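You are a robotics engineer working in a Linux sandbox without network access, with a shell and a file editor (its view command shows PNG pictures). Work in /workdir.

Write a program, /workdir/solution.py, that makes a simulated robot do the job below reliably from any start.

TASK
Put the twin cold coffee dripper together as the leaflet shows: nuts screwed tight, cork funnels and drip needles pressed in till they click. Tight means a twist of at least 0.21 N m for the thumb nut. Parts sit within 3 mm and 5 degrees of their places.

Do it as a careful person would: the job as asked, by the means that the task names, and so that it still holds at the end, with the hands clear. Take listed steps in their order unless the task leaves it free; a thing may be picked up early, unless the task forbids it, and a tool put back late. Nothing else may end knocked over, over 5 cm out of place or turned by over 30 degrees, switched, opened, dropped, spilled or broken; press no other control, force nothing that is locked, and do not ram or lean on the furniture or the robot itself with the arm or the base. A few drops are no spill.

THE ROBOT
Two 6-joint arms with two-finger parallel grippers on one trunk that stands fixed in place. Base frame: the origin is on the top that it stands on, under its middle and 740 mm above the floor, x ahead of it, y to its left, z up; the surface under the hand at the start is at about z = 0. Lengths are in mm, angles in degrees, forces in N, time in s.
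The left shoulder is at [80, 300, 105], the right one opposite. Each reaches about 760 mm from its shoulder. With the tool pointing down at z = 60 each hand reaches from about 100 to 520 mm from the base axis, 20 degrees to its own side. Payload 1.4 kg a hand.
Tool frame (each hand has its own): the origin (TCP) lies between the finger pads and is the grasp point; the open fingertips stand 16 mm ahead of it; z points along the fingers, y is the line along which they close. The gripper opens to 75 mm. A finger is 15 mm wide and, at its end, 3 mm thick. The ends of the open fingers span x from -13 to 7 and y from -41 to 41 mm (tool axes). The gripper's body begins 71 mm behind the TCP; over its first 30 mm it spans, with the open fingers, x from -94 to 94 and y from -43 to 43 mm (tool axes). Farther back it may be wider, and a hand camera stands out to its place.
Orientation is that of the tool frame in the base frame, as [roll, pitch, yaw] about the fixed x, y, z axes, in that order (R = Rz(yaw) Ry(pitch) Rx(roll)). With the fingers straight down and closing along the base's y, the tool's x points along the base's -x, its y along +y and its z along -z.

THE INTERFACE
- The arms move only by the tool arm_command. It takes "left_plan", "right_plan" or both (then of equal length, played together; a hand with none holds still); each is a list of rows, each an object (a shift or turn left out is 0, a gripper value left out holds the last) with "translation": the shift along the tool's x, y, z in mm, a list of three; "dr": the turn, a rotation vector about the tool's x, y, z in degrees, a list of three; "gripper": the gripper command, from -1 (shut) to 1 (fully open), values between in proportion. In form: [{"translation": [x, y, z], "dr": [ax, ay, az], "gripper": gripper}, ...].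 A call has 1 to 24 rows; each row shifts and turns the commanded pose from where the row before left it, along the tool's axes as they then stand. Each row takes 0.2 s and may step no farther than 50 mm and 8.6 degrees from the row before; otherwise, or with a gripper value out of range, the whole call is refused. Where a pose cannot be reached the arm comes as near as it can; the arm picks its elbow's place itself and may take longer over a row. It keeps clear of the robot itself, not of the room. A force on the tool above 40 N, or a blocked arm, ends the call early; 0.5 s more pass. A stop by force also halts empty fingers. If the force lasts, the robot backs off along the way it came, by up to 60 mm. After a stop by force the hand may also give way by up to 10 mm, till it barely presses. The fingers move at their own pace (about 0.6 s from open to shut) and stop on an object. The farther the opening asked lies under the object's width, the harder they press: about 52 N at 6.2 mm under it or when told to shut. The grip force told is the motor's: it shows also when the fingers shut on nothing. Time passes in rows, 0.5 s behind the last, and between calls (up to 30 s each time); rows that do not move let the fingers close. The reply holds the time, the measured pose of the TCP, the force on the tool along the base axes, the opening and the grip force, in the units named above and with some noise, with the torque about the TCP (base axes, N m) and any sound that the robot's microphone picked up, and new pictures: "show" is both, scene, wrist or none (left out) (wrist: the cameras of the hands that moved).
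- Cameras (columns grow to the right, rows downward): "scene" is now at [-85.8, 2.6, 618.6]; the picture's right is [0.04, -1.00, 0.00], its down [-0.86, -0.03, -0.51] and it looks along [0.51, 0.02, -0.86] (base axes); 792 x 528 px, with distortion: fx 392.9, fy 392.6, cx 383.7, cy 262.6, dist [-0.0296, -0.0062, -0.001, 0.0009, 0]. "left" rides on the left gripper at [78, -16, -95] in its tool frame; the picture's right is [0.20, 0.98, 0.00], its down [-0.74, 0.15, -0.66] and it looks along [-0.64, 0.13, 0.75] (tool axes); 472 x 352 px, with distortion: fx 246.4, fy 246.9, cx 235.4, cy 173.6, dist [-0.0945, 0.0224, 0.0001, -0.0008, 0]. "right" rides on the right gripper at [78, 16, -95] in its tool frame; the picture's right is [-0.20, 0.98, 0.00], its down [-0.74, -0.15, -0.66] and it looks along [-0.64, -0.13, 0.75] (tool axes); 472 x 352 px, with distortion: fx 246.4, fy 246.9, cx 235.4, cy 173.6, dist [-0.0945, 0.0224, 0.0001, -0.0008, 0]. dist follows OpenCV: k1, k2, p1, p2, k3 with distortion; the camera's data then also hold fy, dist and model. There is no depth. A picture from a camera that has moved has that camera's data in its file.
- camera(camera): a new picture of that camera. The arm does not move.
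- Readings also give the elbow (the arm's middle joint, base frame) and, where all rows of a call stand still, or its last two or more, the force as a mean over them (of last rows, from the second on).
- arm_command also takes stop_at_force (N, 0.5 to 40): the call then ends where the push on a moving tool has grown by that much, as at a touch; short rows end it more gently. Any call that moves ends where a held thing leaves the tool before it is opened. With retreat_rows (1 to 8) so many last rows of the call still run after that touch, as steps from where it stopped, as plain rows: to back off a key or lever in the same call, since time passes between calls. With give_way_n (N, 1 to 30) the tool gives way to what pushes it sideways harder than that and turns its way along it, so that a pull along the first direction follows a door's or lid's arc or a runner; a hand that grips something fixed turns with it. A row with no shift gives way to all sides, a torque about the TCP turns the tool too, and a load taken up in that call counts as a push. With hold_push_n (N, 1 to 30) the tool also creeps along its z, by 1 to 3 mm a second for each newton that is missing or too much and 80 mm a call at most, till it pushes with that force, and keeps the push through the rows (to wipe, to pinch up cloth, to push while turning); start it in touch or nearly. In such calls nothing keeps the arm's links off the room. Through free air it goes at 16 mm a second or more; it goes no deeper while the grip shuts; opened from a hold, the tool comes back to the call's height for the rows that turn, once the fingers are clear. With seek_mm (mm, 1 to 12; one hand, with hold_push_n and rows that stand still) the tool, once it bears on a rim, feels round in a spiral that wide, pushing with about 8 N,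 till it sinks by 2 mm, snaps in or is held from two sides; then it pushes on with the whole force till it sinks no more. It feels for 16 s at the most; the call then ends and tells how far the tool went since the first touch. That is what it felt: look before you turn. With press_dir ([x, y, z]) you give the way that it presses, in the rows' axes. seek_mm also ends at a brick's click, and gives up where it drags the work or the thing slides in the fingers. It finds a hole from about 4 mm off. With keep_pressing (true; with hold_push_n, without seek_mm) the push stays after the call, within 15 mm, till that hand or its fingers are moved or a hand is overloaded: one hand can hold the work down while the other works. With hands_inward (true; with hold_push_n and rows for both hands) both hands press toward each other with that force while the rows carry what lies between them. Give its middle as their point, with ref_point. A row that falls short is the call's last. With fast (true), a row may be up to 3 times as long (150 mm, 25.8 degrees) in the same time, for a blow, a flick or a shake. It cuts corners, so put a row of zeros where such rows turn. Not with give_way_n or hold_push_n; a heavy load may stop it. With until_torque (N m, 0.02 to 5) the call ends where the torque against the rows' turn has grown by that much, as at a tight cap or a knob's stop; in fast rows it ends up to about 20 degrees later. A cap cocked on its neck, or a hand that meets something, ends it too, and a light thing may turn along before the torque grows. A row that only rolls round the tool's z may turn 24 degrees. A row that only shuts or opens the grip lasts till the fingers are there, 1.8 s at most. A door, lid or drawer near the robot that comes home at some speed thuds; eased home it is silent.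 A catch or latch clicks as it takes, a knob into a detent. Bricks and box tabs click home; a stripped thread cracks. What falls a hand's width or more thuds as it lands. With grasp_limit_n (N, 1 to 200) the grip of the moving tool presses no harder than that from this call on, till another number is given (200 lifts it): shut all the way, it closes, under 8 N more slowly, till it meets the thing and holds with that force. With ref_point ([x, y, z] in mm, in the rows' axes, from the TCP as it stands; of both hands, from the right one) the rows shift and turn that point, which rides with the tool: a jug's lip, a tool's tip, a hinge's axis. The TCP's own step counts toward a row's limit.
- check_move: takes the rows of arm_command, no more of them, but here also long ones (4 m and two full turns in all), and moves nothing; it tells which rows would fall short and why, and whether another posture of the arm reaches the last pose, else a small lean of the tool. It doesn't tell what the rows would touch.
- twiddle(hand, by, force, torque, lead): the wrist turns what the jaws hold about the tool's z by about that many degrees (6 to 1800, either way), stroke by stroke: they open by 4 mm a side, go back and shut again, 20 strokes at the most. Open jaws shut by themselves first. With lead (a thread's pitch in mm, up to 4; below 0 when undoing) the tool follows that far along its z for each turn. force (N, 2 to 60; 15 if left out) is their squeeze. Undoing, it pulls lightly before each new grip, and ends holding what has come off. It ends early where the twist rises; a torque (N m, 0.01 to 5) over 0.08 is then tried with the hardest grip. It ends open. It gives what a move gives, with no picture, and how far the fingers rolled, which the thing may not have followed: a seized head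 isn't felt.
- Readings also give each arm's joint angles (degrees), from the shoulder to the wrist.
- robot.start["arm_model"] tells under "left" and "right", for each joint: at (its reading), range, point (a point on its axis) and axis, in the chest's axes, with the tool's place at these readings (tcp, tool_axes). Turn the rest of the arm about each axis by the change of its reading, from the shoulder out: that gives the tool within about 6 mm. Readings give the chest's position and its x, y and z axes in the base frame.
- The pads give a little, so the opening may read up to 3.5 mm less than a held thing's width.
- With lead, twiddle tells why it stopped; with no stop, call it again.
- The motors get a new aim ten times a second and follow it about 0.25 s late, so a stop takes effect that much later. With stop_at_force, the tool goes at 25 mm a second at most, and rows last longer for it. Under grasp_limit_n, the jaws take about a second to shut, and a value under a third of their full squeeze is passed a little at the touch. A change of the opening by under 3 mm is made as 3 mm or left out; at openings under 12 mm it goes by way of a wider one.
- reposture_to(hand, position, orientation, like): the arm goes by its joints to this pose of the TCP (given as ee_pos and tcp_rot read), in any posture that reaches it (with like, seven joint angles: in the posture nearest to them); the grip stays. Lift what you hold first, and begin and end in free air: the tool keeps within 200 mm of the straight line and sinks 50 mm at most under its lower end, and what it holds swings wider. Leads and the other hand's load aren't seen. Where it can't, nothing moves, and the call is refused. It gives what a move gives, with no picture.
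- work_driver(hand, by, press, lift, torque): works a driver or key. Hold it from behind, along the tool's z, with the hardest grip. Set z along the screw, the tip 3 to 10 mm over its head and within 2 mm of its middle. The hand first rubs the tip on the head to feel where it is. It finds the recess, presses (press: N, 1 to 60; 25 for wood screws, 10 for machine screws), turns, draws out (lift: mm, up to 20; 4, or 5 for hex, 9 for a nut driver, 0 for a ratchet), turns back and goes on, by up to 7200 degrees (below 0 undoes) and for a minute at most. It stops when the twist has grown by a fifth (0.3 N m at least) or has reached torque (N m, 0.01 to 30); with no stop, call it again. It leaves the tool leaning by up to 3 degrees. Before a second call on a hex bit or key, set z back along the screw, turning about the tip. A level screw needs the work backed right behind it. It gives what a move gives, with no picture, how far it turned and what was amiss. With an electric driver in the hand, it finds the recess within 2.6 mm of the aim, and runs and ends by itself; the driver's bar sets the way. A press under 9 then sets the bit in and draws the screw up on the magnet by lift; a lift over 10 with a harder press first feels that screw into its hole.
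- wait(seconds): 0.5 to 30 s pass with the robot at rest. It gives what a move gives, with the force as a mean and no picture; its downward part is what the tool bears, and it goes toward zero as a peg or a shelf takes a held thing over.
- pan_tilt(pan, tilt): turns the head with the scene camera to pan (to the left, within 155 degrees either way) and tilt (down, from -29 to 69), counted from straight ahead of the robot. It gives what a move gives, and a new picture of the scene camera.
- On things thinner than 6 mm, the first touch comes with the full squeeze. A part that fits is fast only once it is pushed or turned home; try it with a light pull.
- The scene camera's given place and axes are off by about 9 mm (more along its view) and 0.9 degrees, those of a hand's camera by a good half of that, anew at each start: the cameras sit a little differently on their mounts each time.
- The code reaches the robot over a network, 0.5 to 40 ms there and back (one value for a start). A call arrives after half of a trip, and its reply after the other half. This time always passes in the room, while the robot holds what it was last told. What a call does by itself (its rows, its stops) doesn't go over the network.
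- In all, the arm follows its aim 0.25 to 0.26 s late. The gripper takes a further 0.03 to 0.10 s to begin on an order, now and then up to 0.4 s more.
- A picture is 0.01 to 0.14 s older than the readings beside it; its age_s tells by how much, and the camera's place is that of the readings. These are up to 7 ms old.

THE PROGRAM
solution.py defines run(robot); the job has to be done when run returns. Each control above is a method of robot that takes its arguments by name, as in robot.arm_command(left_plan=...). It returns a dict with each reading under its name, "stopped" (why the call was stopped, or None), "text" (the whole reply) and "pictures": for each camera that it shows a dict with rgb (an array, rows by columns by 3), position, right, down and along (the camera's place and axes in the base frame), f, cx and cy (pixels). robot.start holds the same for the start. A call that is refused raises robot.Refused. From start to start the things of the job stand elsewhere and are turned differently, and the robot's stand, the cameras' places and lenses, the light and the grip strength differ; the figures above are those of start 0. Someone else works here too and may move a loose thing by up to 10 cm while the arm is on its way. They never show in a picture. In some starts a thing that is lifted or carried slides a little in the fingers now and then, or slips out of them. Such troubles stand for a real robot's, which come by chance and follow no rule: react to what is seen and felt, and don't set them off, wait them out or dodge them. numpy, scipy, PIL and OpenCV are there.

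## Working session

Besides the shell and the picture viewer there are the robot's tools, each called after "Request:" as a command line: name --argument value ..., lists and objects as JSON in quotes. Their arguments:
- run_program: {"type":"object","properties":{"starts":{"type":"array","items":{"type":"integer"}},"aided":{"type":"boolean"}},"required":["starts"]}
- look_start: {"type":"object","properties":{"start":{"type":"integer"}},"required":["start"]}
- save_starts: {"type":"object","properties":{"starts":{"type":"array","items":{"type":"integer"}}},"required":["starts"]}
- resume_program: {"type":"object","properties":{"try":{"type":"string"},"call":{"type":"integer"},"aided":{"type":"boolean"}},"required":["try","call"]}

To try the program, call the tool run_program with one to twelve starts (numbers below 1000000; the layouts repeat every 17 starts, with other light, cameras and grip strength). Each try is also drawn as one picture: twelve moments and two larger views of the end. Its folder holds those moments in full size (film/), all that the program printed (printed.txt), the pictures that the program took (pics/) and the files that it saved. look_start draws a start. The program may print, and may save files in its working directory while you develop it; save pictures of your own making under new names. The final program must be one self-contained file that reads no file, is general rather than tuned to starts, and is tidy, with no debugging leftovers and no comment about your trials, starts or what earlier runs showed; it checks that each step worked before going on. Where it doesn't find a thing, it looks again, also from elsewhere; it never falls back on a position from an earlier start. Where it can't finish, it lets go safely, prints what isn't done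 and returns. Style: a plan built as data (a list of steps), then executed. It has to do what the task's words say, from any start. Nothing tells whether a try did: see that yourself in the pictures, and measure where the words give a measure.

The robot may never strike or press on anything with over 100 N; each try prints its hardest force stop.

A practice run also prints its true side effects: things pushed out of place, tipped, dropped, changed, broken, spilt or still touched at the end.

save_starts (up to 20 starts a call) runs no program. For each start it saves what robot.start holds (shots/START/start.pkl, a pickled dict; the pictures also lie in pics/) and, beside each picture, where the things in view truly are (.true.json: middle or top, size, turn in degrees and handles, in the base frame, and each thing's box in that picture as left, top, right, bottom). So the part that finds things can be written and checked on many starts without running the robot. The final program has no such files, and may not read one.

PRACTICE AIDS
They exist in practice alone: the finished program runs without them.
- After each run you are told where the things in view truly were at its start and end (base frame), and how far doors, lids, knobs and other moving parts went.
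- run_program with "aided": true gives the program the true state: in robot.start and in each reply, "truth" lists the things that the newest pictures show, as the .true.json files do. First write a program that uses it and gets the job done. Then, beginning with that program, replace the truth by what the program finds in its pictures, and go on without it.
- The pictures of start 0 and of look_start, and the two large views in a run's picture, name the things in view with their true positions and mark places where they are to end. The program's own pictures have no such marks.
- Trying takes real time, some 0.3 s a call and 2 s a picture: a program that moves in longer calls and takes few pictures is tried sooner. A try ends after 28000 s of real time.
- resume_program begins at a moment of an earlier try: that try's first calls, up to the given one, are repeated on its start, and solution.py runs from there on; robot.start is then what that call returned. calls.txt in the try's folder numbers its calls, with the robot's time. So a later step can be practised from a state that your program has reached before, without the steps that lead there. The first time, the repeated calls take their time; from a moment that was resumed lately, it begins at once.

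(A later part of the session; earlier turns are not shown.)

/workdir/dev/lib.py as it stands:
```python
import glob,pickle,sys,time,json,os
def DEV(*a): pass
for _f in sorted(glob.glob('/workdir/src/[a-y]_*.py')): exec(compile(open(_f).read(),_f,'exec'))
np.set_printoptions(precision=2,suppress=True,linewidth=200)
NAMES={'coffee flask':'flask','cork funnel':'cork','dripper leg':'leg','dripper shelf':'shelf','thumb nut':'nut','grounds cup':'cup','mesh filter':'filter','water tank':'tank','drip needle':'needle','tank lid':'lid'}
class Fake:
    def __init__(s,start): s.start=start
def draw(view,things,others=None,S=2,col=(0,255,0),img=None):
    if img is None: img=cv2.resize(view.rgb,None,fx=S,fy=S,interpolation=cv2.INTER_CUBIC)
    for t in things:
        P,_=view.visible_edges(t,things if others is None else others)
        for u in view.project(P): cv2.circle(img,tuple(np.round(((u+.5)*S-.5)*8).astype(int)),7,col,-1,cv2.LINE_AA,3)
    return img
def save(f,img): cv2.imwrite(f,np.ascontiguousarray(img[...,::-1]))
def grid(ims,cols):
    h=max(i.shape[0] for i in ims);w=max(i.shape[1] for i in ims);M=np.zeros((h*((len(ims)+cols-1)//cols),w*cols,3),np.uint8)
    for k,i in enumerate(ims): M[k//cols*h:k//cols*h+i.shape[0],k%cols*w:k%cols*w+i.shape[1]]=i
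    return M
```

View /workdir/runs/071_start106/film.png

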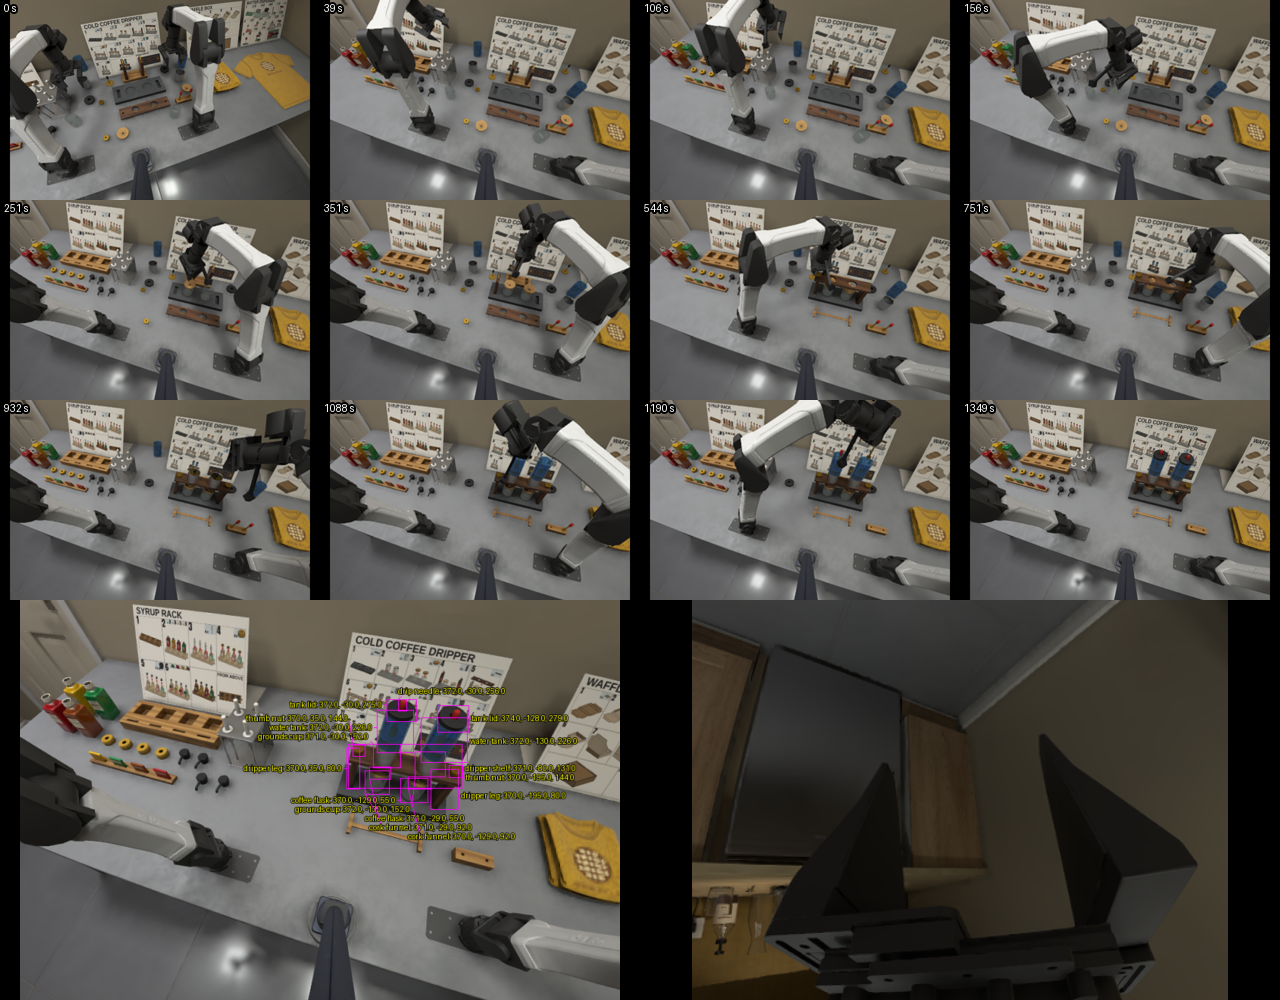

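```bash
cd /workdir && cat src/j*.py
```

```text
# ---------------------------------------------------------------------------
# Handling the parts
# ---------------------------------------------------------------------------
HOVER = 10.0  # height over a rim from which the hand looks before it goes in
PRESSING_FORCES = (19, 19, 19, 19, 22, 22, 22, 26, 26, 26, 30, 30)  # N, one after the other
PRELOAD = 12.0  # N with which a press begins
PRELOAD_LEAD = 66.0  # by which the aim may lead for that; the robot stops an arm that trails by much more
AT_EASE = (-1.2, 0.0, -6.0)  # the aim at which the hand neither lifts nor drags a part that it has pressed in
THREAD_TURNS, THREAD_PITCH = 6.0, 1.0
TIGHT_TWIST = 0.30  # N m; safely over what is asked, and under that at which the fingers slip
LEAST_TWIST = 0.25  # as the mean of many readings, where the fingers do slip


def spiral(count):
    """Offsets along and across the camera's view that cover ever more ground around the middle."""
    return [np.sqrt(k) * np.array([1.4 * np.cos(2.4 * k), 0.8 * np.sin(2.4 * k), 0]) for k in range(count)]


def looks_seated(thing, off):
    """Whether a part that seems to be off its place by a shift and a turn may still be in it; it cannot be too low."""
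    return norm(off[:2]) < 5 and off[2] < 3.5 and norm(off[3:5]) < (3.5 if thing.shape.height > 50 else 6)


class Job(Workplace):
    """The steps of the plan."""

    def __init__(self, robot):
        super().__init__(robot)
        self.turned = {}  # degrees by which each nut has been screwed down
        self.slides = []  # a part for each time that it has seemed to slide
        self.fastened = set()  # the parts that have clicked or are tight

    # -- places ---------------------------------------------------------------

    def seat_pose(self, step):
        return self.world.seat(*step.key)

    def beside(self, step):
        return [thing for (kind, place), thing in self.world.fitted.items() if kind in SEATS[step.kind].beside and place * step.place >= 0]

    def seat_berth(self, step):
        seat, world = SEATS[step.kind], self.world
        assembly = [world.base, *world.fitted.values()]
        obstacles = [thing for thing in world.things if thing.kind != step.kind or thing in assembly]
        return Berth(step.kind, HOLDS[step.kind], raised(self.seat_pose(step), seat.stop), seat.rims[0] + HOVER - seat.stop,
                     obstacles, world.clutter, self.beside(step), assembly)

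    def sources(self, kind):
        """Berths of the parts that are still to be fitted; of one alone, if that is astray."""
        loose = [thing for thing in self.world.of_kind(kind) if thing not in self.world.fitted.values()]
        return [self.source_berth(thing) for thing in [thing for thing in loose if self.world.astray(thing)][:1] or loose]

    def source_berth(self, thing):
        world, hold, surface = self.world, hold_for(thing.kind, thing.pose), apply(thing.pose, thing.shape.surface)
        touching = [other for other in world.things if other is not thing and other.distance(surface).min() < 3]
        lift = max(hold.lift, (SEATS[thing.kind].rims[0] + HOVER) * world.on_base(thing))
        return Berth(thing.kind, hold, thing.pose, lift, world.things, world.clutter, [thing] + touching)

    def free_spots(self, kind, hold, tilt):
        """Berths where a part can be left on the bare table, the roomiest first; the shelf goes back on its rest."""
        world = self.world
        obstacles = [thing for thing in world.things if thing is not self.arm.load]
        if tilt:
            stances = [resting(kind, tilt, yaw) for yaw in range(0, 360 if tilt < 180 else 1, 45)]
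        else:
            stances = [turn(Z, yaw_of(world.base.pose) + yaw) for yaw in {"leg": (0, 90), "needle": (), "shelf": ()}.get(kind, (0,))]
            for rest in world.of_kind("shelf rest") if kind == "shelf" else ():
                yield Berth(kind, hold, raised(rest.pose, rest.shape.height), hold.lift, obstacles, world.clutter, [rest], [rest])
        places = np.array([(x, y, 0) for x in range(140, 500, 20) for y in range(-600, 601, 20)], float)
        room = np.min([thing.distance(places + 10 * UP) for thing in obstacles + ROBOT_BODY + [world.clutter]], 0)
        room[~world.near_base(places, 380)] = 0
        while room.max() > 50:
            place = places[room.argmax()]
            room[norm(places - place, axis=1) < 50] = 0
            for stance in stances:
                yield Berth(kind, hold, shift(*place) @ stance, hold.lift, obstacles, world.clutter, mates=[])

    # -- going down to a berth and back up --------------------------------------

    def descend(self, way):
        """From the top of a way up to where it becomes straight, and a picture from there."""
        self.way_out = within_range(way)
        return self.arm.view(self.arm.follow(way[:-SLANT_STEPS - 2:-1], rest=2, show="wrist"))

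    def mark_way_out(self, berth, grasp):
        """Leave by the way up from a berth rather than by the way the hand came, if the arm reaches all along it."""
        way = berth.way_up(self.arm, grasp)
        if not np.isnan(way).any():
            self.way_out = way

    def leave(self):
        """Back up to the height for travelling, and a picture from there."""
        arm, way = self.arm, self.way_out
        self.way_out = []
        nearest = norm(arm.tool(way)[:, :3, 3] - arm.tool()[:3, 3], axis=1).argmin()
        return arm.view(arm.follow(way[min(nearest + 1, len(way) - 1):] + arm.bias, rest=2, show="wrist"))

    def steer(self, poses, **options):
        """Move the load through nearby poses."""
        return self.arm.glide(self.holding(np.array(poses)), **options)

    def holding(self, poses):
        arm = self.arm
        return arm.eased(poses @ inv(arm.grip), arm.hold.cant, arm.grip[:3, 3])

    def height_over(self, goal):
        return self.arm.load.foot[2] - goal[2, 3]

    # -- taking -----------------------------------------------------------------

    def fetch(self, step):
        """Take up a part in such a way that it can be brought to its place."""
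        for attempt in range(10):
            if not self.world.searched or not self.sources(step.kind):
                self.search()
            if not self.sources(step.kind):
                self.world.trust_hint(step.kind)
            sources, seat = self.sources(step.kind), self.seat_berth(step)
            if not sources:
                raise DeadEnd(f"no {step.kind} is to be found")
            carry = self.next_carry(sources, seat)
            if self.take(carry, wary=attempt < 3):
                if carry.target is seat:
                    return
                self.set_down(carry.target)
        raise Trouble(f"the {step.kind} is not where it seemed to be")

    def next_carry(self, sources, seat):
        """The way to bring a part to its seat or, if it lies awkwardly, to a handier spot first."""
        thing = sources[0].close[0]
        direct = Carry(NO_MERIT) if self.world.astray(thing) and thing.kind != "needle" else best_carry(sources, seat, self.arms)
        if direct.merit > GOOD_MERIT:
            return direct
        options = self.with_detours([replace(direct, merit=direct.merit + DETOUR)] if direct.arm else [], sources, seat)
        if not options and not thing.upright and "inverted " + thing.kind in HOLDS:  # its other end may lie freer
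            options = self.with_detours([], [replace(sources[0], hold=HOLDS["inverted " + thing.kind])], seat)
        options = options or self.clearing_carries(thing)
        if not options:
            self.world.lose(thing)
            raise Trouble(f"neither hand can get at the {thing.kind} where it seems to be")
        return max(options, key=lambda option: option.merit)

    def clearing_carries(self, thing):
        """Carries that take away the nearest of the loose parts that crowd one."""
        surface = apply(thing.pose, thing.shape.surface)
        gaps = {other: other.distance(surface).min() for other in self.world.loose_parts() if other is not thing}
        for other in sorted(gaps, key=gaps.get):
            seat = self.seat_berth(Step("fit", other.kind, SEATS[other.kind].places[0]))
            options = self.with_detours([], [self.source_berth(other)], seat) if gaps[other] < 60 else []
            if options:
                return options

    def with_detours(self, options, sources, seat):
        """Some carries, and others to free spots from which the part can be brought on, till one of them is good enough."""
        kind, hold, thing = seat.kind, sources[0].hold, sources[0].close[0]
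        tilts = (0,) if thing.upright else [tilt for tilt in righting_tilts(kind) if -45 < tilt_of(thing.pose) - tilt < MOST_TURN]
        for tilt, spot in ((tilt, spot) for tilt in tilts for spot in self.free_spots(kind, hold, tilt)):
            carry, cost = best_carry(sources, spot, self.arms, staging=True), 25 * (tilt > LYING)
            onward = self.onward_carry(spot, seat) if carry.arm else carry
            if onward.arm:
                options = [*options, replace(carry, merit=min(carry.merit, onward.merit - 10) - cost)]
            if any(option.merit > GOOD_MERIT + DETOUR - cost - 2 * len(options) for option in options):  # ever less choosy
                break
        return options

    def onward_carry(self, spot, seat):
        """The carry that would have to follow, were a part left at a spot."""
        tilt, stood = tilt_of(spot.pose), standing(*spot.pose[:2, 3], 0, yaw_of(spot.pose))
        stop = (replace(spot, pose=stood) if 0 < tilt < LYING else spot).as_source()
        if tilt < LYING or spot.kind == "needle":
            return best_carry([stop], seat, self.arms)
        risen = stood @ resting(spot.kind, max(less for less in righting_tilts(spot.kind) if less < tilt - 1), 0)
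        return best_carry([stop], replace(spot, hold=stop.hold, pose=risen), self.arms, staging=True)

    def take(self, carry, wary):
        """Take up a part; tells whether things were as expected, and it did. If wary, it checks the neighbours, and the part twice."""
        self.use(carry.arm)
        arm, world, source = self.arm, self.world, carry.source
        thing, hold = source.close[0], source.hold
        DEV("take", thing.kind, thing.foot, arm.name, carry.merit, 180 - tilt_of(carry.grasp), heading_of(thing.pose @ carry.grasp), "to", carry.target.pose[:3, 3], tilt_of(carry.target.pose))
        views = [self.go_and_look(source.way_up(arm, carry.grasp)[-1], hold.opening)]
        near = self.neighbours_in(views[0], thing) if wary else []
        as_known = world.review(views[0], [thing] + near)
        DEV("view", "approach", views[0], [thing] + near, world.things)
        if as_known:
            views.append(self.descend(replace(source, pose=thing.pose).way_up(arm, carry.grasp)))
            as_known = world.review(views[1], [thing] * wary)
            if not as_known:
                DEV("view", "look", views[1], [thing], world.things)
                views.append(self.leave())
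        if not as_known:
            world.find_missing(views[-1], but=[thing.kind] if world.astray(thing) else [])
            if thing not in world.things:
                arm.shunned.append(views[0].reading)
            return False
        if thing.kind in world.lost_kinds and correct_way_up(views, thing, world.things):
            self.leave()
            return False
        pose = pinpoint(views, thing, world.things)
        DEV("view", "look", views[1], [Thing(thing.kind, pose)], [other for other in world.things if other is not thing])
        DEV("truth", arm, Thing(thing.kind, pose))
        self.mark_way_out(replace(source, pose=pose), carry.grasp)
        tool = pose @ carry.grasp
        heights = np.linspace(source.lift, 1, int(source.lift / 10) + 2)[1:]
        try:
            arm.glide(arm.eased(np.array([raised(tool, height) for height in heights]), hold.cant, hold.pads))
            arm.settle(tool)
            self.close_on(source)
        except Trouble:
            if thing.kind in LOOSE_KINDS or world.astray(thing):  # it may not lie as it seemed, or have been pushed
                world.lose(thing)
            raise
        slip = difference(inv(arm.tool()) @ pose, inv(carry.grasp), hold.pads)
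        arm.load, arm.hold, arm.grip = thing, hold, nudge(slip * [1, 0, 1, 0, 1, 0], hold.pads) @ inv(carry.grasp)
        DEV("gripped", arm.opening, slip)
        if thing.kind == "shelf" and not world.of_kind("shelf rest"):
            world.things.append(Thing("shelf rest", pose @ shift(z=-FIXTURES["shelf"][0])))
        self.check_load(self.leave(), carry.target)
        return True

    def neighbours_in(self, view, thing):
        """The loose parts around one that the hand's camera has a good view of, past the robot's own body."""
        screens = ROBOT_BODY + [Thing("upper arm", self.arm.links(view.reading)[1], UPPER_ARM)]
        return [other for other in self.world.loose_parts() if other is not thing and norm(other.foot - thing.foot) < 200
                and view.steepness(other.foot) > 0.5 and view.unhidden(other.middle[None], screens)[0]]

    def check_load(self, view, target):
        """Make sure that the part is still between the fingers, and that it has not slid on its way to a seat."""
        arm, thing = self.arm, self.arm.load
        if abs(arm.opening - arm.hold.width) > 5:
            raise Trouble(f"the {thing.kind} has left the fingers")
        others = [other for other in self.world.things if other is not thing]
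        slid, proof = find_slide(view, thing, arm.tool() @ shift(*arm.hold.pads), opaque(others))
        DEV("truth", arm, thing)
        DEV("view", "inhand", view, [slid if proof > arm.hold.proof else thing], others)
        if proof > arm.hold.proof * (1 + 0.6 * self.slides.count(thing)):  # a misleading glint would show again each time
            DEV("SLID", slid.foot - thing.foot, proof)
            self.slides.append(thing)
            thing.pose, arm.grip = slid.pose, inv(arm.tool()) @ slid.pose
            if self.world.base in target.mates and thing.kind != "needle":
                raise Trouble(f"the {thing.kind} has slid in the fingers")

    # -- putting ----------------------------------------------------------------

    def bring(self, berth):
        """Carry the load to just above a berth. Returns its turn there, and a picture."""
        arm = self.arm
        merit, grasp = berth.best(arm, inv(arm.grip))
        DEV("bring", merit, heading_of(berth.pose @ grasp))
        if merit < NO_MERIT:
            raise Trouble(f"the {berth.kind} cannot be brought there as it is held")
        spin = grasp @ arm.grip
        self.check_load(self.go_and_look(berth.way_up(arm, grasp)[-1]), berth)
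        view = self.descend(berth.way_up(arm, spin @ inv(arm.grip)))
        self.check_load(view, berth)
        return spin, view

    def set_down(self, spot):
        goal = spot.pose @ self.bring(spot)[0]
        self.poise(raised(goal, 12), 2.0)
< truncated lines 263-305 >
...or[:2]) < tolerance and abs(error[2]) < 3.5
            DEV("poise", error)
            if norm(error) > 20:
                arm.shunned.append(arm.joints)
                raise Trouble(f"the {arm.load.kind} has met something")
            arm.learn_bias(self.holding(pose), 0.3 if good else 0.7)
            if good:
                return

    def lower(self, goal, end, enough, shove):
        """Lower the load to a height over a pose, with a push if it sticks; tells whether it came down far enough."""
        arm, start = self.arm, self.height_over(goal)
        if start > end + 2:
            self.steer([raised(goal, height) for height in np.linspace(start, end, int((start - end) / 4) + 2)[1:]])
        if shove and self.height_over(goal) > enough:
            DEV("shove", shove, self.height_over(goal))
            joints = arm.joints_for(self.holding(raised(goal, end + 2)))
            arm.follow([joints + arm.bias + shove * arm.give(joints, arm.grip[:3, 3])], rest=0)
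        DEV("lower", difference(arm.load.pose, goal, arm.load.foot), end, enough)
        return self.height_over(goal) < enough

    def pass_rim(self, goal, rim, end, shove, allowance):
        """Try to bring the load past a rim and on down to a height; tells whether it went in, allowing for an error in its height."""
        self.poise(raised(goal, rim + 5))
        if rim - end > 6:
            if not self.lower(goal, rim - 6, rim - 3.5 + allowance, shove):
                return False
            goal = shift(*(self.arm.load.foot - goal[:3, 3]) * [0.5, 0.5, 0]) @ goal
        return self.lower(goal, end - 2, end + min(3, 0.4 * rim) + allowance, shove)

    def rise(self, goal, height):
        """Bring the load back up to a height over a pose, and take a picture from there."""
        heights = np.linspace(self.height_over(goal), height, int(abs(height - self.height_over(goal)) / 8) + 2)
        return self.arm.view(self.steer([raised(goal, height) for height in heights], rest=1, show="wrist"))

    def fit(self, step):
        """Put a part in its place."""
        seat = SEATS[step.kind]
        if step.key in self.world.fitted:
            return
        if not self.arm.load:
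            self.fetch(step)
        arm, thing, berth = self.arm, self.arm.load, self.seat_berth(step)
        spin, view = self.bring(berth)
        arm.clicked = False
        for rim, end in zip(seat.rims, [rim + HOVER for rim in seat.rims[1:]] + [seat.stop]):
            for number, offset in enumerate(spiral(seat.pecks)):
                goal = self.seat_for_arm(step, view) @ spin
                DEV("goal", offset, difference(goal, self.seat_pose(step) @ spin, goal[:3, 3]))
                goal = shift(*apply(turn(Z, heading_of(arm.tool())), offset + [seat.lead, 0, 0])) @ goal
                if self.pass_rim(goal, rim, end, seat.shove, min(0.6 * number, 1.5) * (rim < 8)):
                    break
                view = self.rise(goal, rim + HOVER)
                self.check_load(view, berth)
            else:
                raise Trouble(f"the {step.kind} does not go in")
            if end > seat.stop:
                view = arm.view()
        self.world.fitted[step.key] = thing
        self.turned[thing] = 0.0
        if arm.clicked:
            self.fastened.add(thing)
        self.let_go(raised(self.seat_pose(step), seat.rest * (not arm.clicked)) @ spin)
        if not self.seems_seated(self.leave(), step):
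            self.inspect(step)

    def seat_for_arm(self, step, view):
        """A seat in terms of the arm. The shelf hides its own, so it is taken to be off as much as the place where the shelf lay."""
        if step.kind == "shelf":
            rest = self.world.of_kind("shelf rest")[0]
            error = inv(self.world.surveyed["shelf"]) @ raised(rest.pose, rest.shape.height)
            if norm(error[:3, 3]) < 8 and abs(yaw_of(error)) < 1:
                return self.seat_pose(step) @ error
        return Sighting(self.world, view, step).seat()

    def seems_seated(self, view, step):
        """Whether one picture leaves no doubt that a part sits in its place."""
        world = self.world
        thing = world.fitted.pop(step.key)
        sighting = Sighting(world, view, step)
        world.fitted[step.key] = thing
        expected = sighting.seat() @ inv(self.seat_pose(step)) @ thing.pose
        view, others = view.suited_to(thing.kind), [seen for other, seen in sighting.copies.items() if other is not thing]
        seated, astray = thing.close_up(expected), thing.close_up(expected)
        align([view], [seated], others, expected, [1.5, 1.5, 1.5, 0.7, 0.7, 0], search=True)
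        off = align([view], [astray], others, expected, [3, 3, 4, 4, 4, 0], search=True)
        match, rival = view.bears_out(seated, others), view.bears_out(astray, others)
        DEV("VERIFY", str(step), off, match, rival)
        DEV("view", "verify", view, [astray], others)
        DEV("truth", self.arm, thing)
        return match > 0.5 * sure(thing.kind) and (rival < 1.15 * match + 0.03 or looks_seated(thing, off))

    def inspect(self, step):
        """Make sure from two sides that a part sits in its place; if it does not, it counts as a loose part again."""
        world, thing = self.world, self.world.fitted[step.key]
        views = self.close_ups(thing)
        if not views:
            return
        seen, credit = world.examine(views, thing)
        DEV("truth", self.arm, seen)
        [DEV("view", "examine", view, [seen], [other for other in world.things if other is not thing]) for view in views]
        DEV("INSPECT", difference(seen.pose, thing.pose, thing.middle))
        if credit > 0.6 * BORNE_OUT and looks_seated(thing, difference(seen.pose, thing.pose, thing.middle)):
            return
        del world.fitted[step.key]
        self.fastened.discard(thing)
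        if credit < BORNE_OUT:
            world.lose(thing)
            raise Trouble(f"the {thing.kind} is not in its place")
        thing.pose = seen.pose
        raise Trouble(f"the {thing.kind} sits askew")

    # -- fastening --------------------------------------------------------------

    def fastening_berth(self, step):
        world, thing, seat = self.world, self.world.fitted[step.key], SEATS[step.kind]
        return Berth(step.kind, HOLDS[seat.handle or step.kind], standing(*thing.foot, yaw_of(world.base.pose)), 18,
                     world.things, world.clutter, [thing] + self.beside(step), force=seat.force)

    def approach(self, step, berth, arm, grasp):
        """Bring the hand down to a part that is in its place; returns its berth as the camera sees it."""
        self.use(arm)
        way = berth.way_up(arm, grasp)
        self.go(way[-1], berth.hold.opening)
        seen = Sighting(self.world, self.descend(way), step).seat()
        berth = replace(berth, pose=seen @ inv(self.seat_pose(step)) @ berth.pose)
        self.mark_way_out(berth, grasp)
        arm.glide([raised(berth.pose, height) @ grasp for height in (10, 5, 1)])
        arm.settle(berth.pose @ grasp)
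        return berth

    def close_on(self, berth):
        arm = self.arm
        arm.follow([arm.aim], opening=0, rest=4)
        if abs(arm.opening - berth.hold.width) > 4:
            arm.shunned.append(arm.joints)
            raise Trouble(f"the fingers did not close on the {berth.kind}")

    def press(self, step):
        """Press a part in till it clicks."""
        self.fit(step)
        thing = self.world.fitted[step.key]
        if thing in self.fastened:
            return
        berth = self.fastening_berth(step)
        hold, carry = berth.hold, best_carry([berth], berth, self.arms)
        if carry.arm is None:
            raise Trouble(f"neither hand can press the {step.kind}")
        carry.arm.clicked = False
        self.approach(step, berth, carry.arm, carry.grasp)
        DEV("stack", self, step, "open")
        if hold.width < hold.opening:
            self.close_on(berth)
        arm, start = self.arm, self.arm.joints
        DEV("stack", self, step, "shut")
        with suppress(Trouble):  # under this strain the arm may count as blocked; the click alone tells
            self.bear_down(hold.pads)
        if arm.clicked:
            self.fastened.add(thing)
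            thing.pose = self.seat_pose(step)
        DEV("stack", self, step, "click")
        arm.resync(arm.joints_for(shift(*apply(turn(Z, heading_of(arm.tool())), AT_EASE)) @ arm.tool(start)))
        DEV("stack", self, step, "relax")
        self.release(hold.opening)
        DEV("stack", self, step, "free")
        self.leave()
        if thing not in self.fastened:
            arm.shunned.append(start)
            raise Trouble(f"the {step.kind} did not click")

    def bear_down(self, point):
        """Press straight down with a point of the tool, ever harder, till something clicks."""
        arm, start = self.arm, self.arm.joints
        give, preload = arm.give(start, point), min(PRELOAD, PRELOAD_LEAD / arm.softness(start, point))
        DEV("softness", arm.name, arm.softness(start, point), 180 - tilt_of(arm.tool()), heading_of(arm.tool()))
        arm.follow([start + share * preload * give for share in (0.5, 0.5, 1)], rest=0)
        way, spin = (give @ arm.jacobian(start, point)).reshape(2, 3) @ link_poses(arm.aim, arm.side)[-1][:3, :3]
        for force in PRESSING_FORCES:
            if not arm.clicked:
                arm.command([{"dr": spin.tolist()}] * 2, hold_push_n=force, press_dir=(way / norm(way)).tolist())
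                DEV("press", force, apply(arm.tool(), point) - apply(arm.tool(start), point))

    def best_stroke(self, berth):
        """The arm and the grasp for the longest clockwise stroke about a nut, and its length."""
        turns, options = np.arange(350, -1, -10.0), []
        for rank, arm in enumerate(self.arms):
            for lean in HOLDS["nut"].leans:
                grasps = turn(Z, turns) @ HOLDS["nut"].grasp(lean)
                merits = berth.merits(arm, grasps)
                for steps in range(4, 15):
                    worst = np.min([np.roll(merits, -k) for k in range(steps + 1)], 0)
                    options.append((4 * steps + worst.max() - 6 * rank - 0.3 * abs(lean - 22), arm, grasps[worst.argmax()], 10.0 * steps))
        merit, arm, grasp, stroke = max(options, key=lambda option: option[0])
        if merit < NO_MERIT:
            raise Trouble("neither hand can turn the nut")
        DEV("stroke", arm.name, merit, 180 - tilt_of(grasp), heading_of(grasp), stroke)
        return arm, grasp, stroke

    def tighten(self, step):
        """Screw a nut down stroke by stroke, till the wrist feels that it is tight."""
        self.fit(step)
        nut, hold, berth = self.world.fitted[step.key], HOLDS["nut"], self.fastening_berth(step)
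        if nut in self.fastened:
            return
        arm, grasp, stroke = self.best_stroke(berth)
        berth = self.approach(step, berth, arm, grasp)
        seat = raised(berth.pose, -self.nut_height(nut))

        def swing(start, end, pace, opening, pause, rest):
            """Set the fingers, wait so many rows for them, and turn the hand about the nut."""
            angles = np.linspace(start, end, int(np.ceil(abs(end - start) / pace)) + 1)[1:]
            aims = arm.joints_for(raised(seat, self.nut_height(nut) - 0.5) @ turn(Z, -angles) @ grasp) + arm.bias
            arm.send([arm.aim] * pause + [*aims] + [aims[-1]] * rest, {0: opening}, fast=True)

        idle, twists, angle = [0.055], [0.0], 0.0  # idle: the twists that the joints' friction alone shows
        limit = max(self.turned[nut], 360 * THREAD_TURNS) + 400
        while nut not in self.fastened and self.turned[nut] < limit:
            if angle > stroke - 5:
                swing(angle, 0, 23, hold.opening - 6, 2, 1)
                angle = 0.0
            free = 360 * THREAD_TURNS - 120 - self.turned[nut]
            by = min(stroke - angle, free if free > 24 else 24 if twists[-1] < 0.07 else 9 if twists[-1] < 0.18 else 5)
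            swing(angle, angle + by, 17, 0, 0 if angle else 3, 2)
            angle, self.turned[nut] = angle + by, self.turned[nut] + by
            nut.pose = raised(self.seat_pose(step), self.nut_height(nut))
            if abs(arm.opening - hold.width) > 4:
                raise Trouble("the fingers lost the nut")
            if free > 24:
                idle.append(arm.twist)
            twists.append(arm.twist - np.median(idle))
            DEV("twist", self.turned[nut], twists[-1], arm.aim - arm.joints, arm.reply[f"{arm.name}_moment"], arm.opening)
            if twists[-1] > TIGHT_TWIST or np.mean(twists[-8:]) > LEAST_TWIST:
                self.fastened.add(nut)
        self.mark_way_out(replace(berth, pose=seat), turn(Z, -angle) @ grasp)
        arm.follow([arm.aim], opening=hold.opening, rest=3)
        self.leave()
        if nut not in self.fastened:
            raise Trouble("the nut does not get tight")

    def nut_height(self, nut):
        return THREAD_PITCH * max(0.0, THREAD_TURNS - self.turned[nut] / 360)

    # -- when things go wrong -----------------------------------------------------

    def recover(self):
        """Relax the arm and bring it up into free air, with whatever it still holds."""
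        arm = self.arm
        arm.resync()
        if arm.load and abs(arm.opening - arm.hold.width) > 5:
            self.world.lose(arm.load)
            arm.load = None
        if not arm.load:
            arm.follow([arm.aim], opening=min(FULL_OPENING, max(arm.opening + 16, 34)), rest=3)
        if len(self.way_out):
            self.leave()

    def start_afresh(self, step):
        """After trouble, set down what is held so as to take it anew, or see whether the step's part is still in its place."""
        self.recover()
        if self.arm.load:
            self.put_aside(upright=self.seat_berth(step).best(self.arm, inv(self.arm.grip))[0] > NO_MERIT)
        elif step.key in self.world.fitted:
            with suppress(Trouble):
                self.inspect(step)

    def attempt(self, step, tries=10):
        for number in range(1, tries + 1):
            try:
                if number > 1:
                    self.start_afresh(step)
                DEV("step", self, step)
                return getattr(self, step.action)(step)
            except Exception as trouble:
                DEV("TROUBLE", str(step), trouble, *[] if isinstance(trouble, Trouble) else ["CRASH", traceback.format_exc()])
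                if number == tries or isinstance(trouble, DeadEnd):
                    raise

    def withdraw(self):
        """Put down what is still in the hand, at worst right where it is, and get the hands clear."""
        for put_down in [self.put_aside] * 2 + [self.put_straight_down] * 3:
            with suppress(Exception):
                self.recover()
                if self.arm.load:
                    put_down()
                if not self.arm.load:
                    return self.park()
```

```bash
cd /workdir && ls runs/071_start106/pics | tail -30; ls runs/071_start102/pics | tail -30; tail -45 runs/071_start102/calls.txt; cat src/h*.py; sed -n 258,310p src/j*.py
```

```text
590_right.json
590_right.png
591_right.json
591_right.png
595_right.json
595_right.png
596_right.json
596_right.png
597_right.json
597_right.png
604_right.json
604_right.png
609_right.json
609_right.png
611_right.json
611_right.png
612_right.json
612_right.png
616_right.json
616_right.png
618_right.json
618_right.png
620_right.json
620_right.png
622_right.json
622_right.png
627_right.json
627_right.png
632_right.json
632_right.png
557_left.json
557_left.png
558_left.json
558_left.png
565_left.json
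565_left.png
570_left.json
570_left.png
574_right.json
574_right.png
575_right.json
575_right.png
579_right.json
579_right.png
580_right.json
580_right.png
581_right.json
581_right.png
583_right.json
583_right.png
584_right.json
584_right.png
585_right.json
585_right.png
590_right.json
590_right.png
595_right.json
595_right.png
604_right.json
604_right.png
509 1120.5 s arm_command
510 1121.6 s arm_command
511 1121.6 s camera
512 1123.5 s arm_command
513 1124.7 s arm_command
514 1125.4 s arm_command
515 1126.9 s arm_command
516 1129.9 s arm_command
517 1139.2 s arm_command
518 1140.8 s arm_command
519 1146.4 s arm_command
520 1150.7 s arm_command
521 1153.1 s arm_command
522 1154.5 s arm_command
523 1155.2 s arm_command
524 1157.0 s arm_command
525 1159.5 s arm_command
526 1164.1 s arm_command
527 1166.3 s arm_command
528 1167.2 s reposture_to
529 1169.1 s arm_command
530 1172.6 s arm_command
531 1174.9 s arm_command
532 1177.0 s arm_command
533 1178.3 s arm_command
534 1179.4 s arm_command
535 1180.6 s arm_command
536 1180.6 s camera
537 1182.4 s arm_command
538 1183.5 s arm_command
539 1184.3 s arm_command
540 1185.6 s arm_command
541 1187.6 s arm_command
542 1189.0 s arm_command
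543 1190.3 s arm_command
544 1191.6 s arm_command
545 1192.9 s arm_command
546 1194.0 s arm_command
547 1194.8 s arm_command
548 1196.3 s arm_command
549 1199.0 s arm_command
550 1204.3 s reposture_to
551 1205.7 s arm_command
552 1211.0 s arm_command
553 1212.6 s arm_command


# ---------------------------------------------------------------------------
# The plan
# ---------------------------------------------------------------------------
@dataclass(frozen=True)
class Seat:
    """Where a kind of part goes, with heights counted from the table or, for the way in, from the seat."""
    places: tuple  # distances to the left of the base's middle
    height: float
    rims: tuple  # where the part meets the rims that it has to pass
    holder: str  # the part that it moves with
    play: float  # by how much it may stand off there
    beside: tuple = ()  # kinds of parts that the fingers come close to
    pecks: int = 7  # tries at a rim before it is taken anew
    shove: float = 3.0  # N that may help it past a rim
    lead: float = 0.0  # by how much the part would land short of its place, along the hand's heading
    stop: float = 0.0  # where the fingers let go
    rest: float = 0.0  # where it then stays till it is fastened
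    fastening: str = None  # the action that fastens it
    force: float = 0.0  # N that the arm has to be good for in that
    handle: str = None  # how it is held for that, if not as it is carried


STATIONS, POSTS = (STATION, -STATION), (POST, -POST)
STUD_HEIGHT = 130.0  # of the middle of a leg's stud over its foot
SEATS = {
    "flask": Seat(STATIONS, 19, (5,), "base", 0.8, shove=4, lead=0.7),
    "cork": Seat(STATIONS, 83.5, (7.5,), "flask", 0.3, ("flask",), stop=5, rest=1.5, fastening="press", force=22, handle="cork's top"),
    "leg": Seat(POSTS, 8, (16,), "shelf", 0.6, shove=6, lead=1.0),
    "shelf": Seat((0.0,), 126, (26,), "base", 2.0, ("leg",), shove=4),
    "nut": Seat(POSTS, 136, (16,), "leg", 0.2, ("shelf", "leg"), stop=6, rest=6, fastening="tighten"),
    "cup": Seat(STATIONS, 118, (18,), "shelf", 0.6, ("nut", "shelf"), lead=-0.3),
    "filter": Seat(STATIONS, 140, (46,), "cup", 0.6, ("shelf", "cup"), lead=0.6),
    "tank": Seat(STATIONS, 179, (24, 7), "cup", 0.8, ("shelf", "filter", "cup")),
    "needle": Seat(STATIONS, 212, (62, 16), "tank", 0.3, ("cup", "tank"), pecks=20, shove=0, lead=0.5, rest=1, fastening="press", force=18),
    "lid": Seat(STATIONS, 267, (34, 7.5), "tank", 0.4, ("needle", "tank"), lead=-0.6, stop=5),
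}


@dataclass(frozen=True)
class Step:
    action: str  # a method of Job
    kind: str
    place: float

    @property
    def key(self):
        return self.kind, self.place

    def __str__(self):
        side = "left " if self.place > 0 else "right " if self.place < 0 else ""
        return f"{self.action} the {side}{self.kind}"


def build_plan():
    """The steps in the order of the leaflet."""
    return [Step(action, kind, place) for kind, seat in SEATS.items() for place in seat.places for action in ("fit", seat.fastening) if action]


class Sighting:
    """The dripper as a hand's camera sees it, with each part standing off its holder as the picture tells."""

    ARM_SPREAD = np.array([1.9, 1.9, 1.2, 0.3, 0.3, 0.3])

    def __init__(self, world, view, step):
        self.world, self.key = world, step.key
        self.frame = shift(*world.seat(*self.key)[:3, 3])
        self.copies = {thing: copy(thing) for thing in world.things}
        self.parts = {key: thing for key, thing in world.fitted.items() if key[1] * step.place >= 0}
        self.fixtures = [thing for thing in world.things if thing.kind in ("base", "leg rack", "needle rack")]
        self.keys = list({*self.parts, self.key})
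        plays = [SEATS[key[0]].play * (1 if key in self.parts else 0.3) for key in self.keys]
        shown, scene = [self.copies[thing] for thing in self.fixtures + list(self.parts.values())], list(self.copies.values())
        start = align([view], shown, scene, self.frame, self.ARM_SPREAD, (4,), search=True, caution=0.01)
        spread = np.r_[self.ARM_SPREAD, np.outer(plays, [1, 1, 0.15]).ravel()]
        pairs = [(view.suited_to(thing.kind), thing) for thing in shown]
        adjust(pairs, scene, self.assign, spread, (5, 4, 3, 2, 1.5), np.r_[start, np.zeros(3 * len(plays))])
        DEV("locate", difference(self.common, np.eye(4), self.frame[:3, 3]), overall_agreement(view, shown, scene), {key: offset[:2] for key, offset in self.offsets.items() if norm(offset) > 0.4})
        DEV("view", "seat", view, shown, scene)

    def assign(self, values):
        self.common = self.frame @ nudge(values[:6]) @ inv(self.frame)
        self.offsets = dict(zip(self.keys, values[6:].reshape(-1, 3)))
        for thing in self.fixtures:
            self.copies[thing].pose = self.common @ thing.pose
        for key, thing in self.parts.items():
            motion = self.motion(*key)
            if thing.kind == "leg":  # its foot stays in the slot
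                stud = thing.foot + STUD_HEIGHT * UP
                motion = nudge(np.r_[0, 0, 0, np.degrees(np.cross(UP, apply(motion, stud) - stud) / STUD_HEIGHT)], thing.foot)
            self.copies[thing].pose = self.common @ motion @ thing.pose

    def motion(self, kind, place):
        """How a part stands off from where it belongs on the base."""
        key = kind, place * (kind != "shelf")
        if key not in self.offsets:
            return np.eye(4)
        seat, (x, y, yaw) = self.world.seat(*key), self.offsets[key]
        return self.motion(SEATS[kind].holder, place) @ seat @ standing(x, y, 0, yaw) @ inv(seat)

    def seat(self):
        return self.common @ self.motion(*self.key) @ self.world.seat(*self.key)
        return spin, view

    def set_down(self, spot):
        goal = spot.pose @ self.bring(spot)[0]
        self.poise(raised(goal, 12), 2.0)
        self.touch_down(goal, -5, 3.5)

    def put_straight_down(self):
        load, self.way_out = self.arm.load, self.arm.joints[None]
        height = apply(load.pose, load.shape.surface)[:, 2].min()
        self.touch_down(raised(load.pose, -height), height - 6, 14)

    def touch_down(self, goal, start, lag):
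        """Lower the load from a height over a pose till it lags by so much, and leave it there."""
        for height in np.arange(start, -36, -6):
            if not self.lower(goal, height, height + lag, 0):
                break
        self.let_go(shift(*(self.arm.load.foot - goal[:3, 3])[:2]) @ goal)
        self.leave()

    def put_aside(self, upright=False):
        """Set the load down on the best of the free spots, if there is any; lying only if it has to be, and may."""
        arm = self.arm
        for tilt in (0,) if upright else dict.fromkeys((0, *righting_tilts(arm.load.kind))):
            spots = list(self.free_spots(arm.load.kind, arm.hold, tilt))
            merits = [spot.best(arm, inv(arm.grip))[0] - 0.02 * norm(spot.pose[:3, 3] - arm.load.foot) for spot in spots]
            if max(merits, default=NO_MERIT) > NO_MERIT:
                return self.set_down(spots[np.argmax(merits)])

    def let_go(self, pose):
        thing, self.arm.load = self.arm.load, None
        thing.pose = pose
        self.release(self.arm.hold.opening)
        if any(abs(tilt_of(pose) - tilt) < 5 for tilt in TIPPING_TILTS.get(thing.kind, ())):
            self.world.lose(thing)

    def release(self, opening):
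        """Take the strain off the arm, then open the fingers."""
        self.arm.follow([self.arm.joints], rest=0)
        self.arm.follow([self.arm.aim], opening=opening, rest=3)

    def poise(self, pose, tolerance=0.9):
        """Bring the load to rest at a pose, always coming from above so that the joints' friction acts alike."""
        arm = self.arm
        for _ in range(5):
            self.steer([raised(pose, height) for height in (5.5, 5.5, 2.5, 0)])
            error = arm.load.foot - pose[:3, 3]
            good = norm(error[:2]) < tolerance and abs(error[2]) < 3.5
            DEV("poise", error)
            if norm(error) > 20:
                arm.shunned.append(arm.joints)
                raise Trouble(f"the {arm.load.kind} has met something")
            arm.learn_bias(self.holding(pose), 0.3 if good else 0.7)
```

```bash
cd /workdir && grep -n -i "lid" src/*.py | cut -c1-240; cat /tmp/t3.py; cat dev/mont.py
```

```text
src/b_shapes.py:84:    """Solids, and marks that only show as edges, also through a clear wall; surface points outline it for keeping clear."""
src/b_shapes.py:86:    def __init__(self, solids, marks=(), clear=False):
src/b_shapes.py:87:        self.solids, self.marks, self.clear = solids, marks, clear
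src/b_shapes.py:88:        self.height = max(solid.top for solid in solids)
src/b_shapes.py:90:        points = np.vstack([line[:, :3] for solid in solids for eye in eyes for line in solid.lines(eye, 12)])
src/b_shapes.py:92:        self.round = all(isinstance(solid, Round) for solid in solids)
src/b_shapes.py:112:    "lid": Shape([Round(28, 7.5, 16, 8), Round(23.6, 0, 7.5, 8)]),
src/b_shapes.py:151:        lines = np.vstack(marks + [line for solid in self.shape.solids for line in solid.lines(local_eye, spacing)])
src/b_shapes.py:168:        for solid in self.shape.solids:
src/b_shapes.py:169:            a, b = (solid.bottom + inset - start[:, 2]) / way[:, 2], (solid.top - inset - start[:, 2]) / way[:, 2]
src/b_shapes.py:170:            enter, leave = solid.crossing(start, way, inset)
src/b_shapes.py:180:        return np.min([corner_distance(s.side_distance(local), np.maximum(s.bottom - height, height - s.top)) for s in self.shape.solids], 0)
src/c_vision.py:215:    with np.errstate(invalid="ignore"):
src/d_arm.py:238:    def glide(self, tools, rest=0, **options):
src/d_arm.py:259:            self.glide([tool])
src/e_finding.py:36:    "lid": Look(ring(19, 15), (-0.88, 0.02, 0.0), (0.35, 0.05, 0.05)),
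src/e_finding.py:81:    body, (x, y, _) = cup.shape.solids[0], apply(inv(cup.pose), eye)
src/e_finding.py:155:# Things that have fallen, or have slid between the fingers
src/e_finding.py:158:                "tank": (90, 180), "needle": (91.5,), "lid": (85, 180)}
src/e_finding.py:159:TIPPING_TILTS = {"cork": (85,), "lid": (85,), "nut": (28, 104)}  # let go like this, they tip over towards standing
src/e_finding.py:258:def find_slide(view, thing, pads, others):
src/e_finding.py:259:    """A copy of a held thing where it would be had it slid down or swung between the pads, and what speaks for that."""
src/e_finding.py:278:    support, step, slid = max((fitted(others_left) for _ in range(3)), key=lambda fit: fit[0])
src/e_finding.py:280:    return slid, 0.0 if slight(step) else support - steady[0]
src/f_survey.py:13:LOOSE_KINDS = ("tank", "cork", "filter", "lid", "flask", "cup", "nut")  # these stand on the bare table
src/f_survey.py:119:        solid = np.cumsum(possible[..., ::-1], -1)[..., ::-1] > 0
src/f_survey.py:121:            solid |= thing.distance(points) < 0
src/f_survey.py:122:        self.field = self.CELL * (ndimage.distance_transform_edt(~solid) - ndimage.distance_transform_edt(solid))
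src/g_grasping.py:19:    proof: float = np.inf  # how much of a picture has to speak for it before the part counts as slid
src/g_grasping.py:44:    "lid": Hold(13, 10, 54.5, 75, 25, (42, 39, 45, 36), 8),
src/g_grasping.py:51:    "inverted lid": Hold(9, 12, 54.5, 75, 25, ()),
src/h_plan.py:37:    "lid": Seat(STATIONS, 267, (34, 7.5), "tank", 0.4, ("needle", "tank"), lead=-0.6, stop=5),
src/j_job.py:32:        self.slides = []  # a part for each time that it has seemed to slide
src/j_job.py:102:        return self.arm.glide(self.holding(np.array(poses)), **options)
src/j_job.py:208:            arm.glide(arm.eased(np.array([raised(tool, height) for height in heights]), hold.cant, hold.pads))
src/j_job.py:230:        """Make sure that the part is still between the fingers, and that it has not slid on its way to a seat."""
src/j_job.py:235:        slid, proof = find_slide(view, thing, arm.tool() @ shift(*arm.hold.pads), opaque(others))
src/j_job.py:237:        DEV("view", "inhand", view, [slid if proof > arm.hold.proof else thing], others)
src/j_job.py:238:        if proof > arm.hold.proof * (1 + 0.6 * self.slides.count(thing)):  # a misleading glint would show again each time
src/j_job.py:239:            DEV("SLID", slid.foot - thing.foot, proof)
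src/j_job.py:240:            self.slides.append(thing)
src/j_job.py:241:            thing.pose, arm.grip = slid.pose, inv(arm.tool()) @ slid.pose
src/j_job.py:243:                raise Trouble(f"the {thing.kind} has slid in the fingers")
src/j_job.py:432:        arm.glide([raised(berth.pose, height) @ grasp for height in (10, 5, 1)])
exec(open('/workdir/dev/st.py').read())
def hand_view(png,job,opening=75.):
    p=picture(png);arm=next(a for a in job.arms if a.name in png)
    told=shift(*p['position']);told[:3,:3]=Rotation.from_matrix(np.c_[p['right'],p['down'],p['along']]).as_matrix()
    nominal=np.diag([1.0,arm.side,1.0,1.0])@CAMERA_MOUNT@np.diag([arm.side,1.0,1.0,1.0])
    arm.joints=inverse_kinematics(told@inv(nominal),arm.side,np.inf);arm.opening=opening
    return arm.view({'pictures':{arm.name:p}})
def state_at(run,text):
    l=[l for l in open(f'/workdir/runs/{run}/log.txt') if l.startswith('STEP '+text)][0]
    return load(run+'/'+l.split()[-5])
if __name__=='__main__' and len(sys.argv)==1:
  ims=[]
  for run,src,near,pics in(('067_start95','066_start95',(382,-276),['400_right','415_right']),('067_start98','066_start98',(421,526),['353_left','354_left','357_left','359_left','364_left'])):
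    job,step=state_at(run,'fit the left cup');w=job.world
    cup=min(w.of_kind('cup'),key=lambda t:norm(t.foot[:2]-near));w.lose(cup)
    for p in pics:
        v=hand_view(f'/workdir/runs/{src}/pics/{p}.png',job)
        F=w.find_fallen(v,'cup');print(p,[(round(float(c),2),t.middle.round().tolist(),round(tilt_of(t.pose))) for c,t in F[:4]])
        im=draw(v,[t for c,t in F[:3]],w.things);cv2.imwrite(f'/tmp/f_{p}.png',im[...,::-1])
        tint=likeness(v.colours(w.things),'cup');cv2.imwrite(f'/tmp/t_{p}.png',cv2.resize(np.uint8(255*tint),None,fx=2,fy=2))
import sys
from PIL import Image, ImageDraw
def mont(files,out,cols=3,scale=1.0):
    ims=[Image.open(f).convert('RGB') for f in files]
    ims=[i.resize((int(i.width*scale),int(i.height*scale)),Image.LANCZOS) for i in ims]
    w=max(i.width for i in ims);h=max(i.height for i in ims)
    M=Image.new('RGB',(w*cols,h*((len(ims)+cols-1)//cols)))
    for k,i in enumerate(ims):
        ImageDraw.Draw(i).text((3,3),files[k].split('/')[-1],fill=(255,0,255))
        M.paste(i,((k%cols)*w,(k//cols)*h))
    M.save(out)
if __name__=='__main__': mont(sys.argv[4:],sys.argv[1],int(sys.argv[2]),float(sys.argv[3]))
```

```bash
cd /workdir && P=runs/071_start106/pics; python3 dev/mont.py /tmp/m1.png 3 1.3 $P/604_right.png $P/609_right.png $P/611_right.png $P/612_right.png $P/616_right.png $P/618_right.png $P/620_right.png $P/622_right.png $P/627_right.png $P/632_right.png $P/595_right.png $P/597_right.png; P=runs/071_start102/pics; ls $P | grep png | tail -14; python3 dev/mont.py /tmp/m2.png 3 1.3 $P/579_right.png $P/580_right.png $P/581_right.png $P/583_right.png $P/584_right.png $P/585_right.png $P/590_right.png $P/595_right.png $P/604_right.png $P/558_left.png $P/565_left.png $P/570_left.png; cat $P/604_right.json; tail -50 runs/071_start106/calls.txt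 | head -22
```

```text
558_left.png
565_left.png
570_left.png
574_right.png
575_right.png
579_right.png
580_right.png
581_right.png
583_right.png
584_right.png
585_right.png
590_right.png
595_right.png
604_right.png
{"position": [225.8, -151.5, 344.9], "right": [-0.4629, 0.8801, 0.1055], "down": [-0.0393, -0.1393, 0.9895], "along": [0.8856, 0.4538, 0.0991], "f": 246.4, "cx": 235.4, "cy": 173.6, "fy": 246.9, "dist": [-0.0945, 0.0224, 0.0001, -0.0008, 0], "model": "radial", "age_s": 0.021}532 1248.4 s reposture_to
533 1249.2 s arm_command
534 1250.7 s arm_command
535 1253.2 s arm_command
536 1257.3 s arm_command
537 1259.7 s arm_command
538 1261.1 s arm_command
539 1261.9 s arm_command
540 1263.6 s arm_command
541 1266.1 s arm_command
542 1271.6 s arm_command
543 1273.9 s arm_command
544 1275.9 s arm_command
545 1277.2 s arm_command
546 1278.6 s arm_command
547 1279.9 s arm_command
548 1281.1 s arm_command
549 1282.4 s arm_command
550 1282.4 s camera
551 1284.3 s arm_command
552 1285.4 s arm_command
553 1286.1 s arm_command
```

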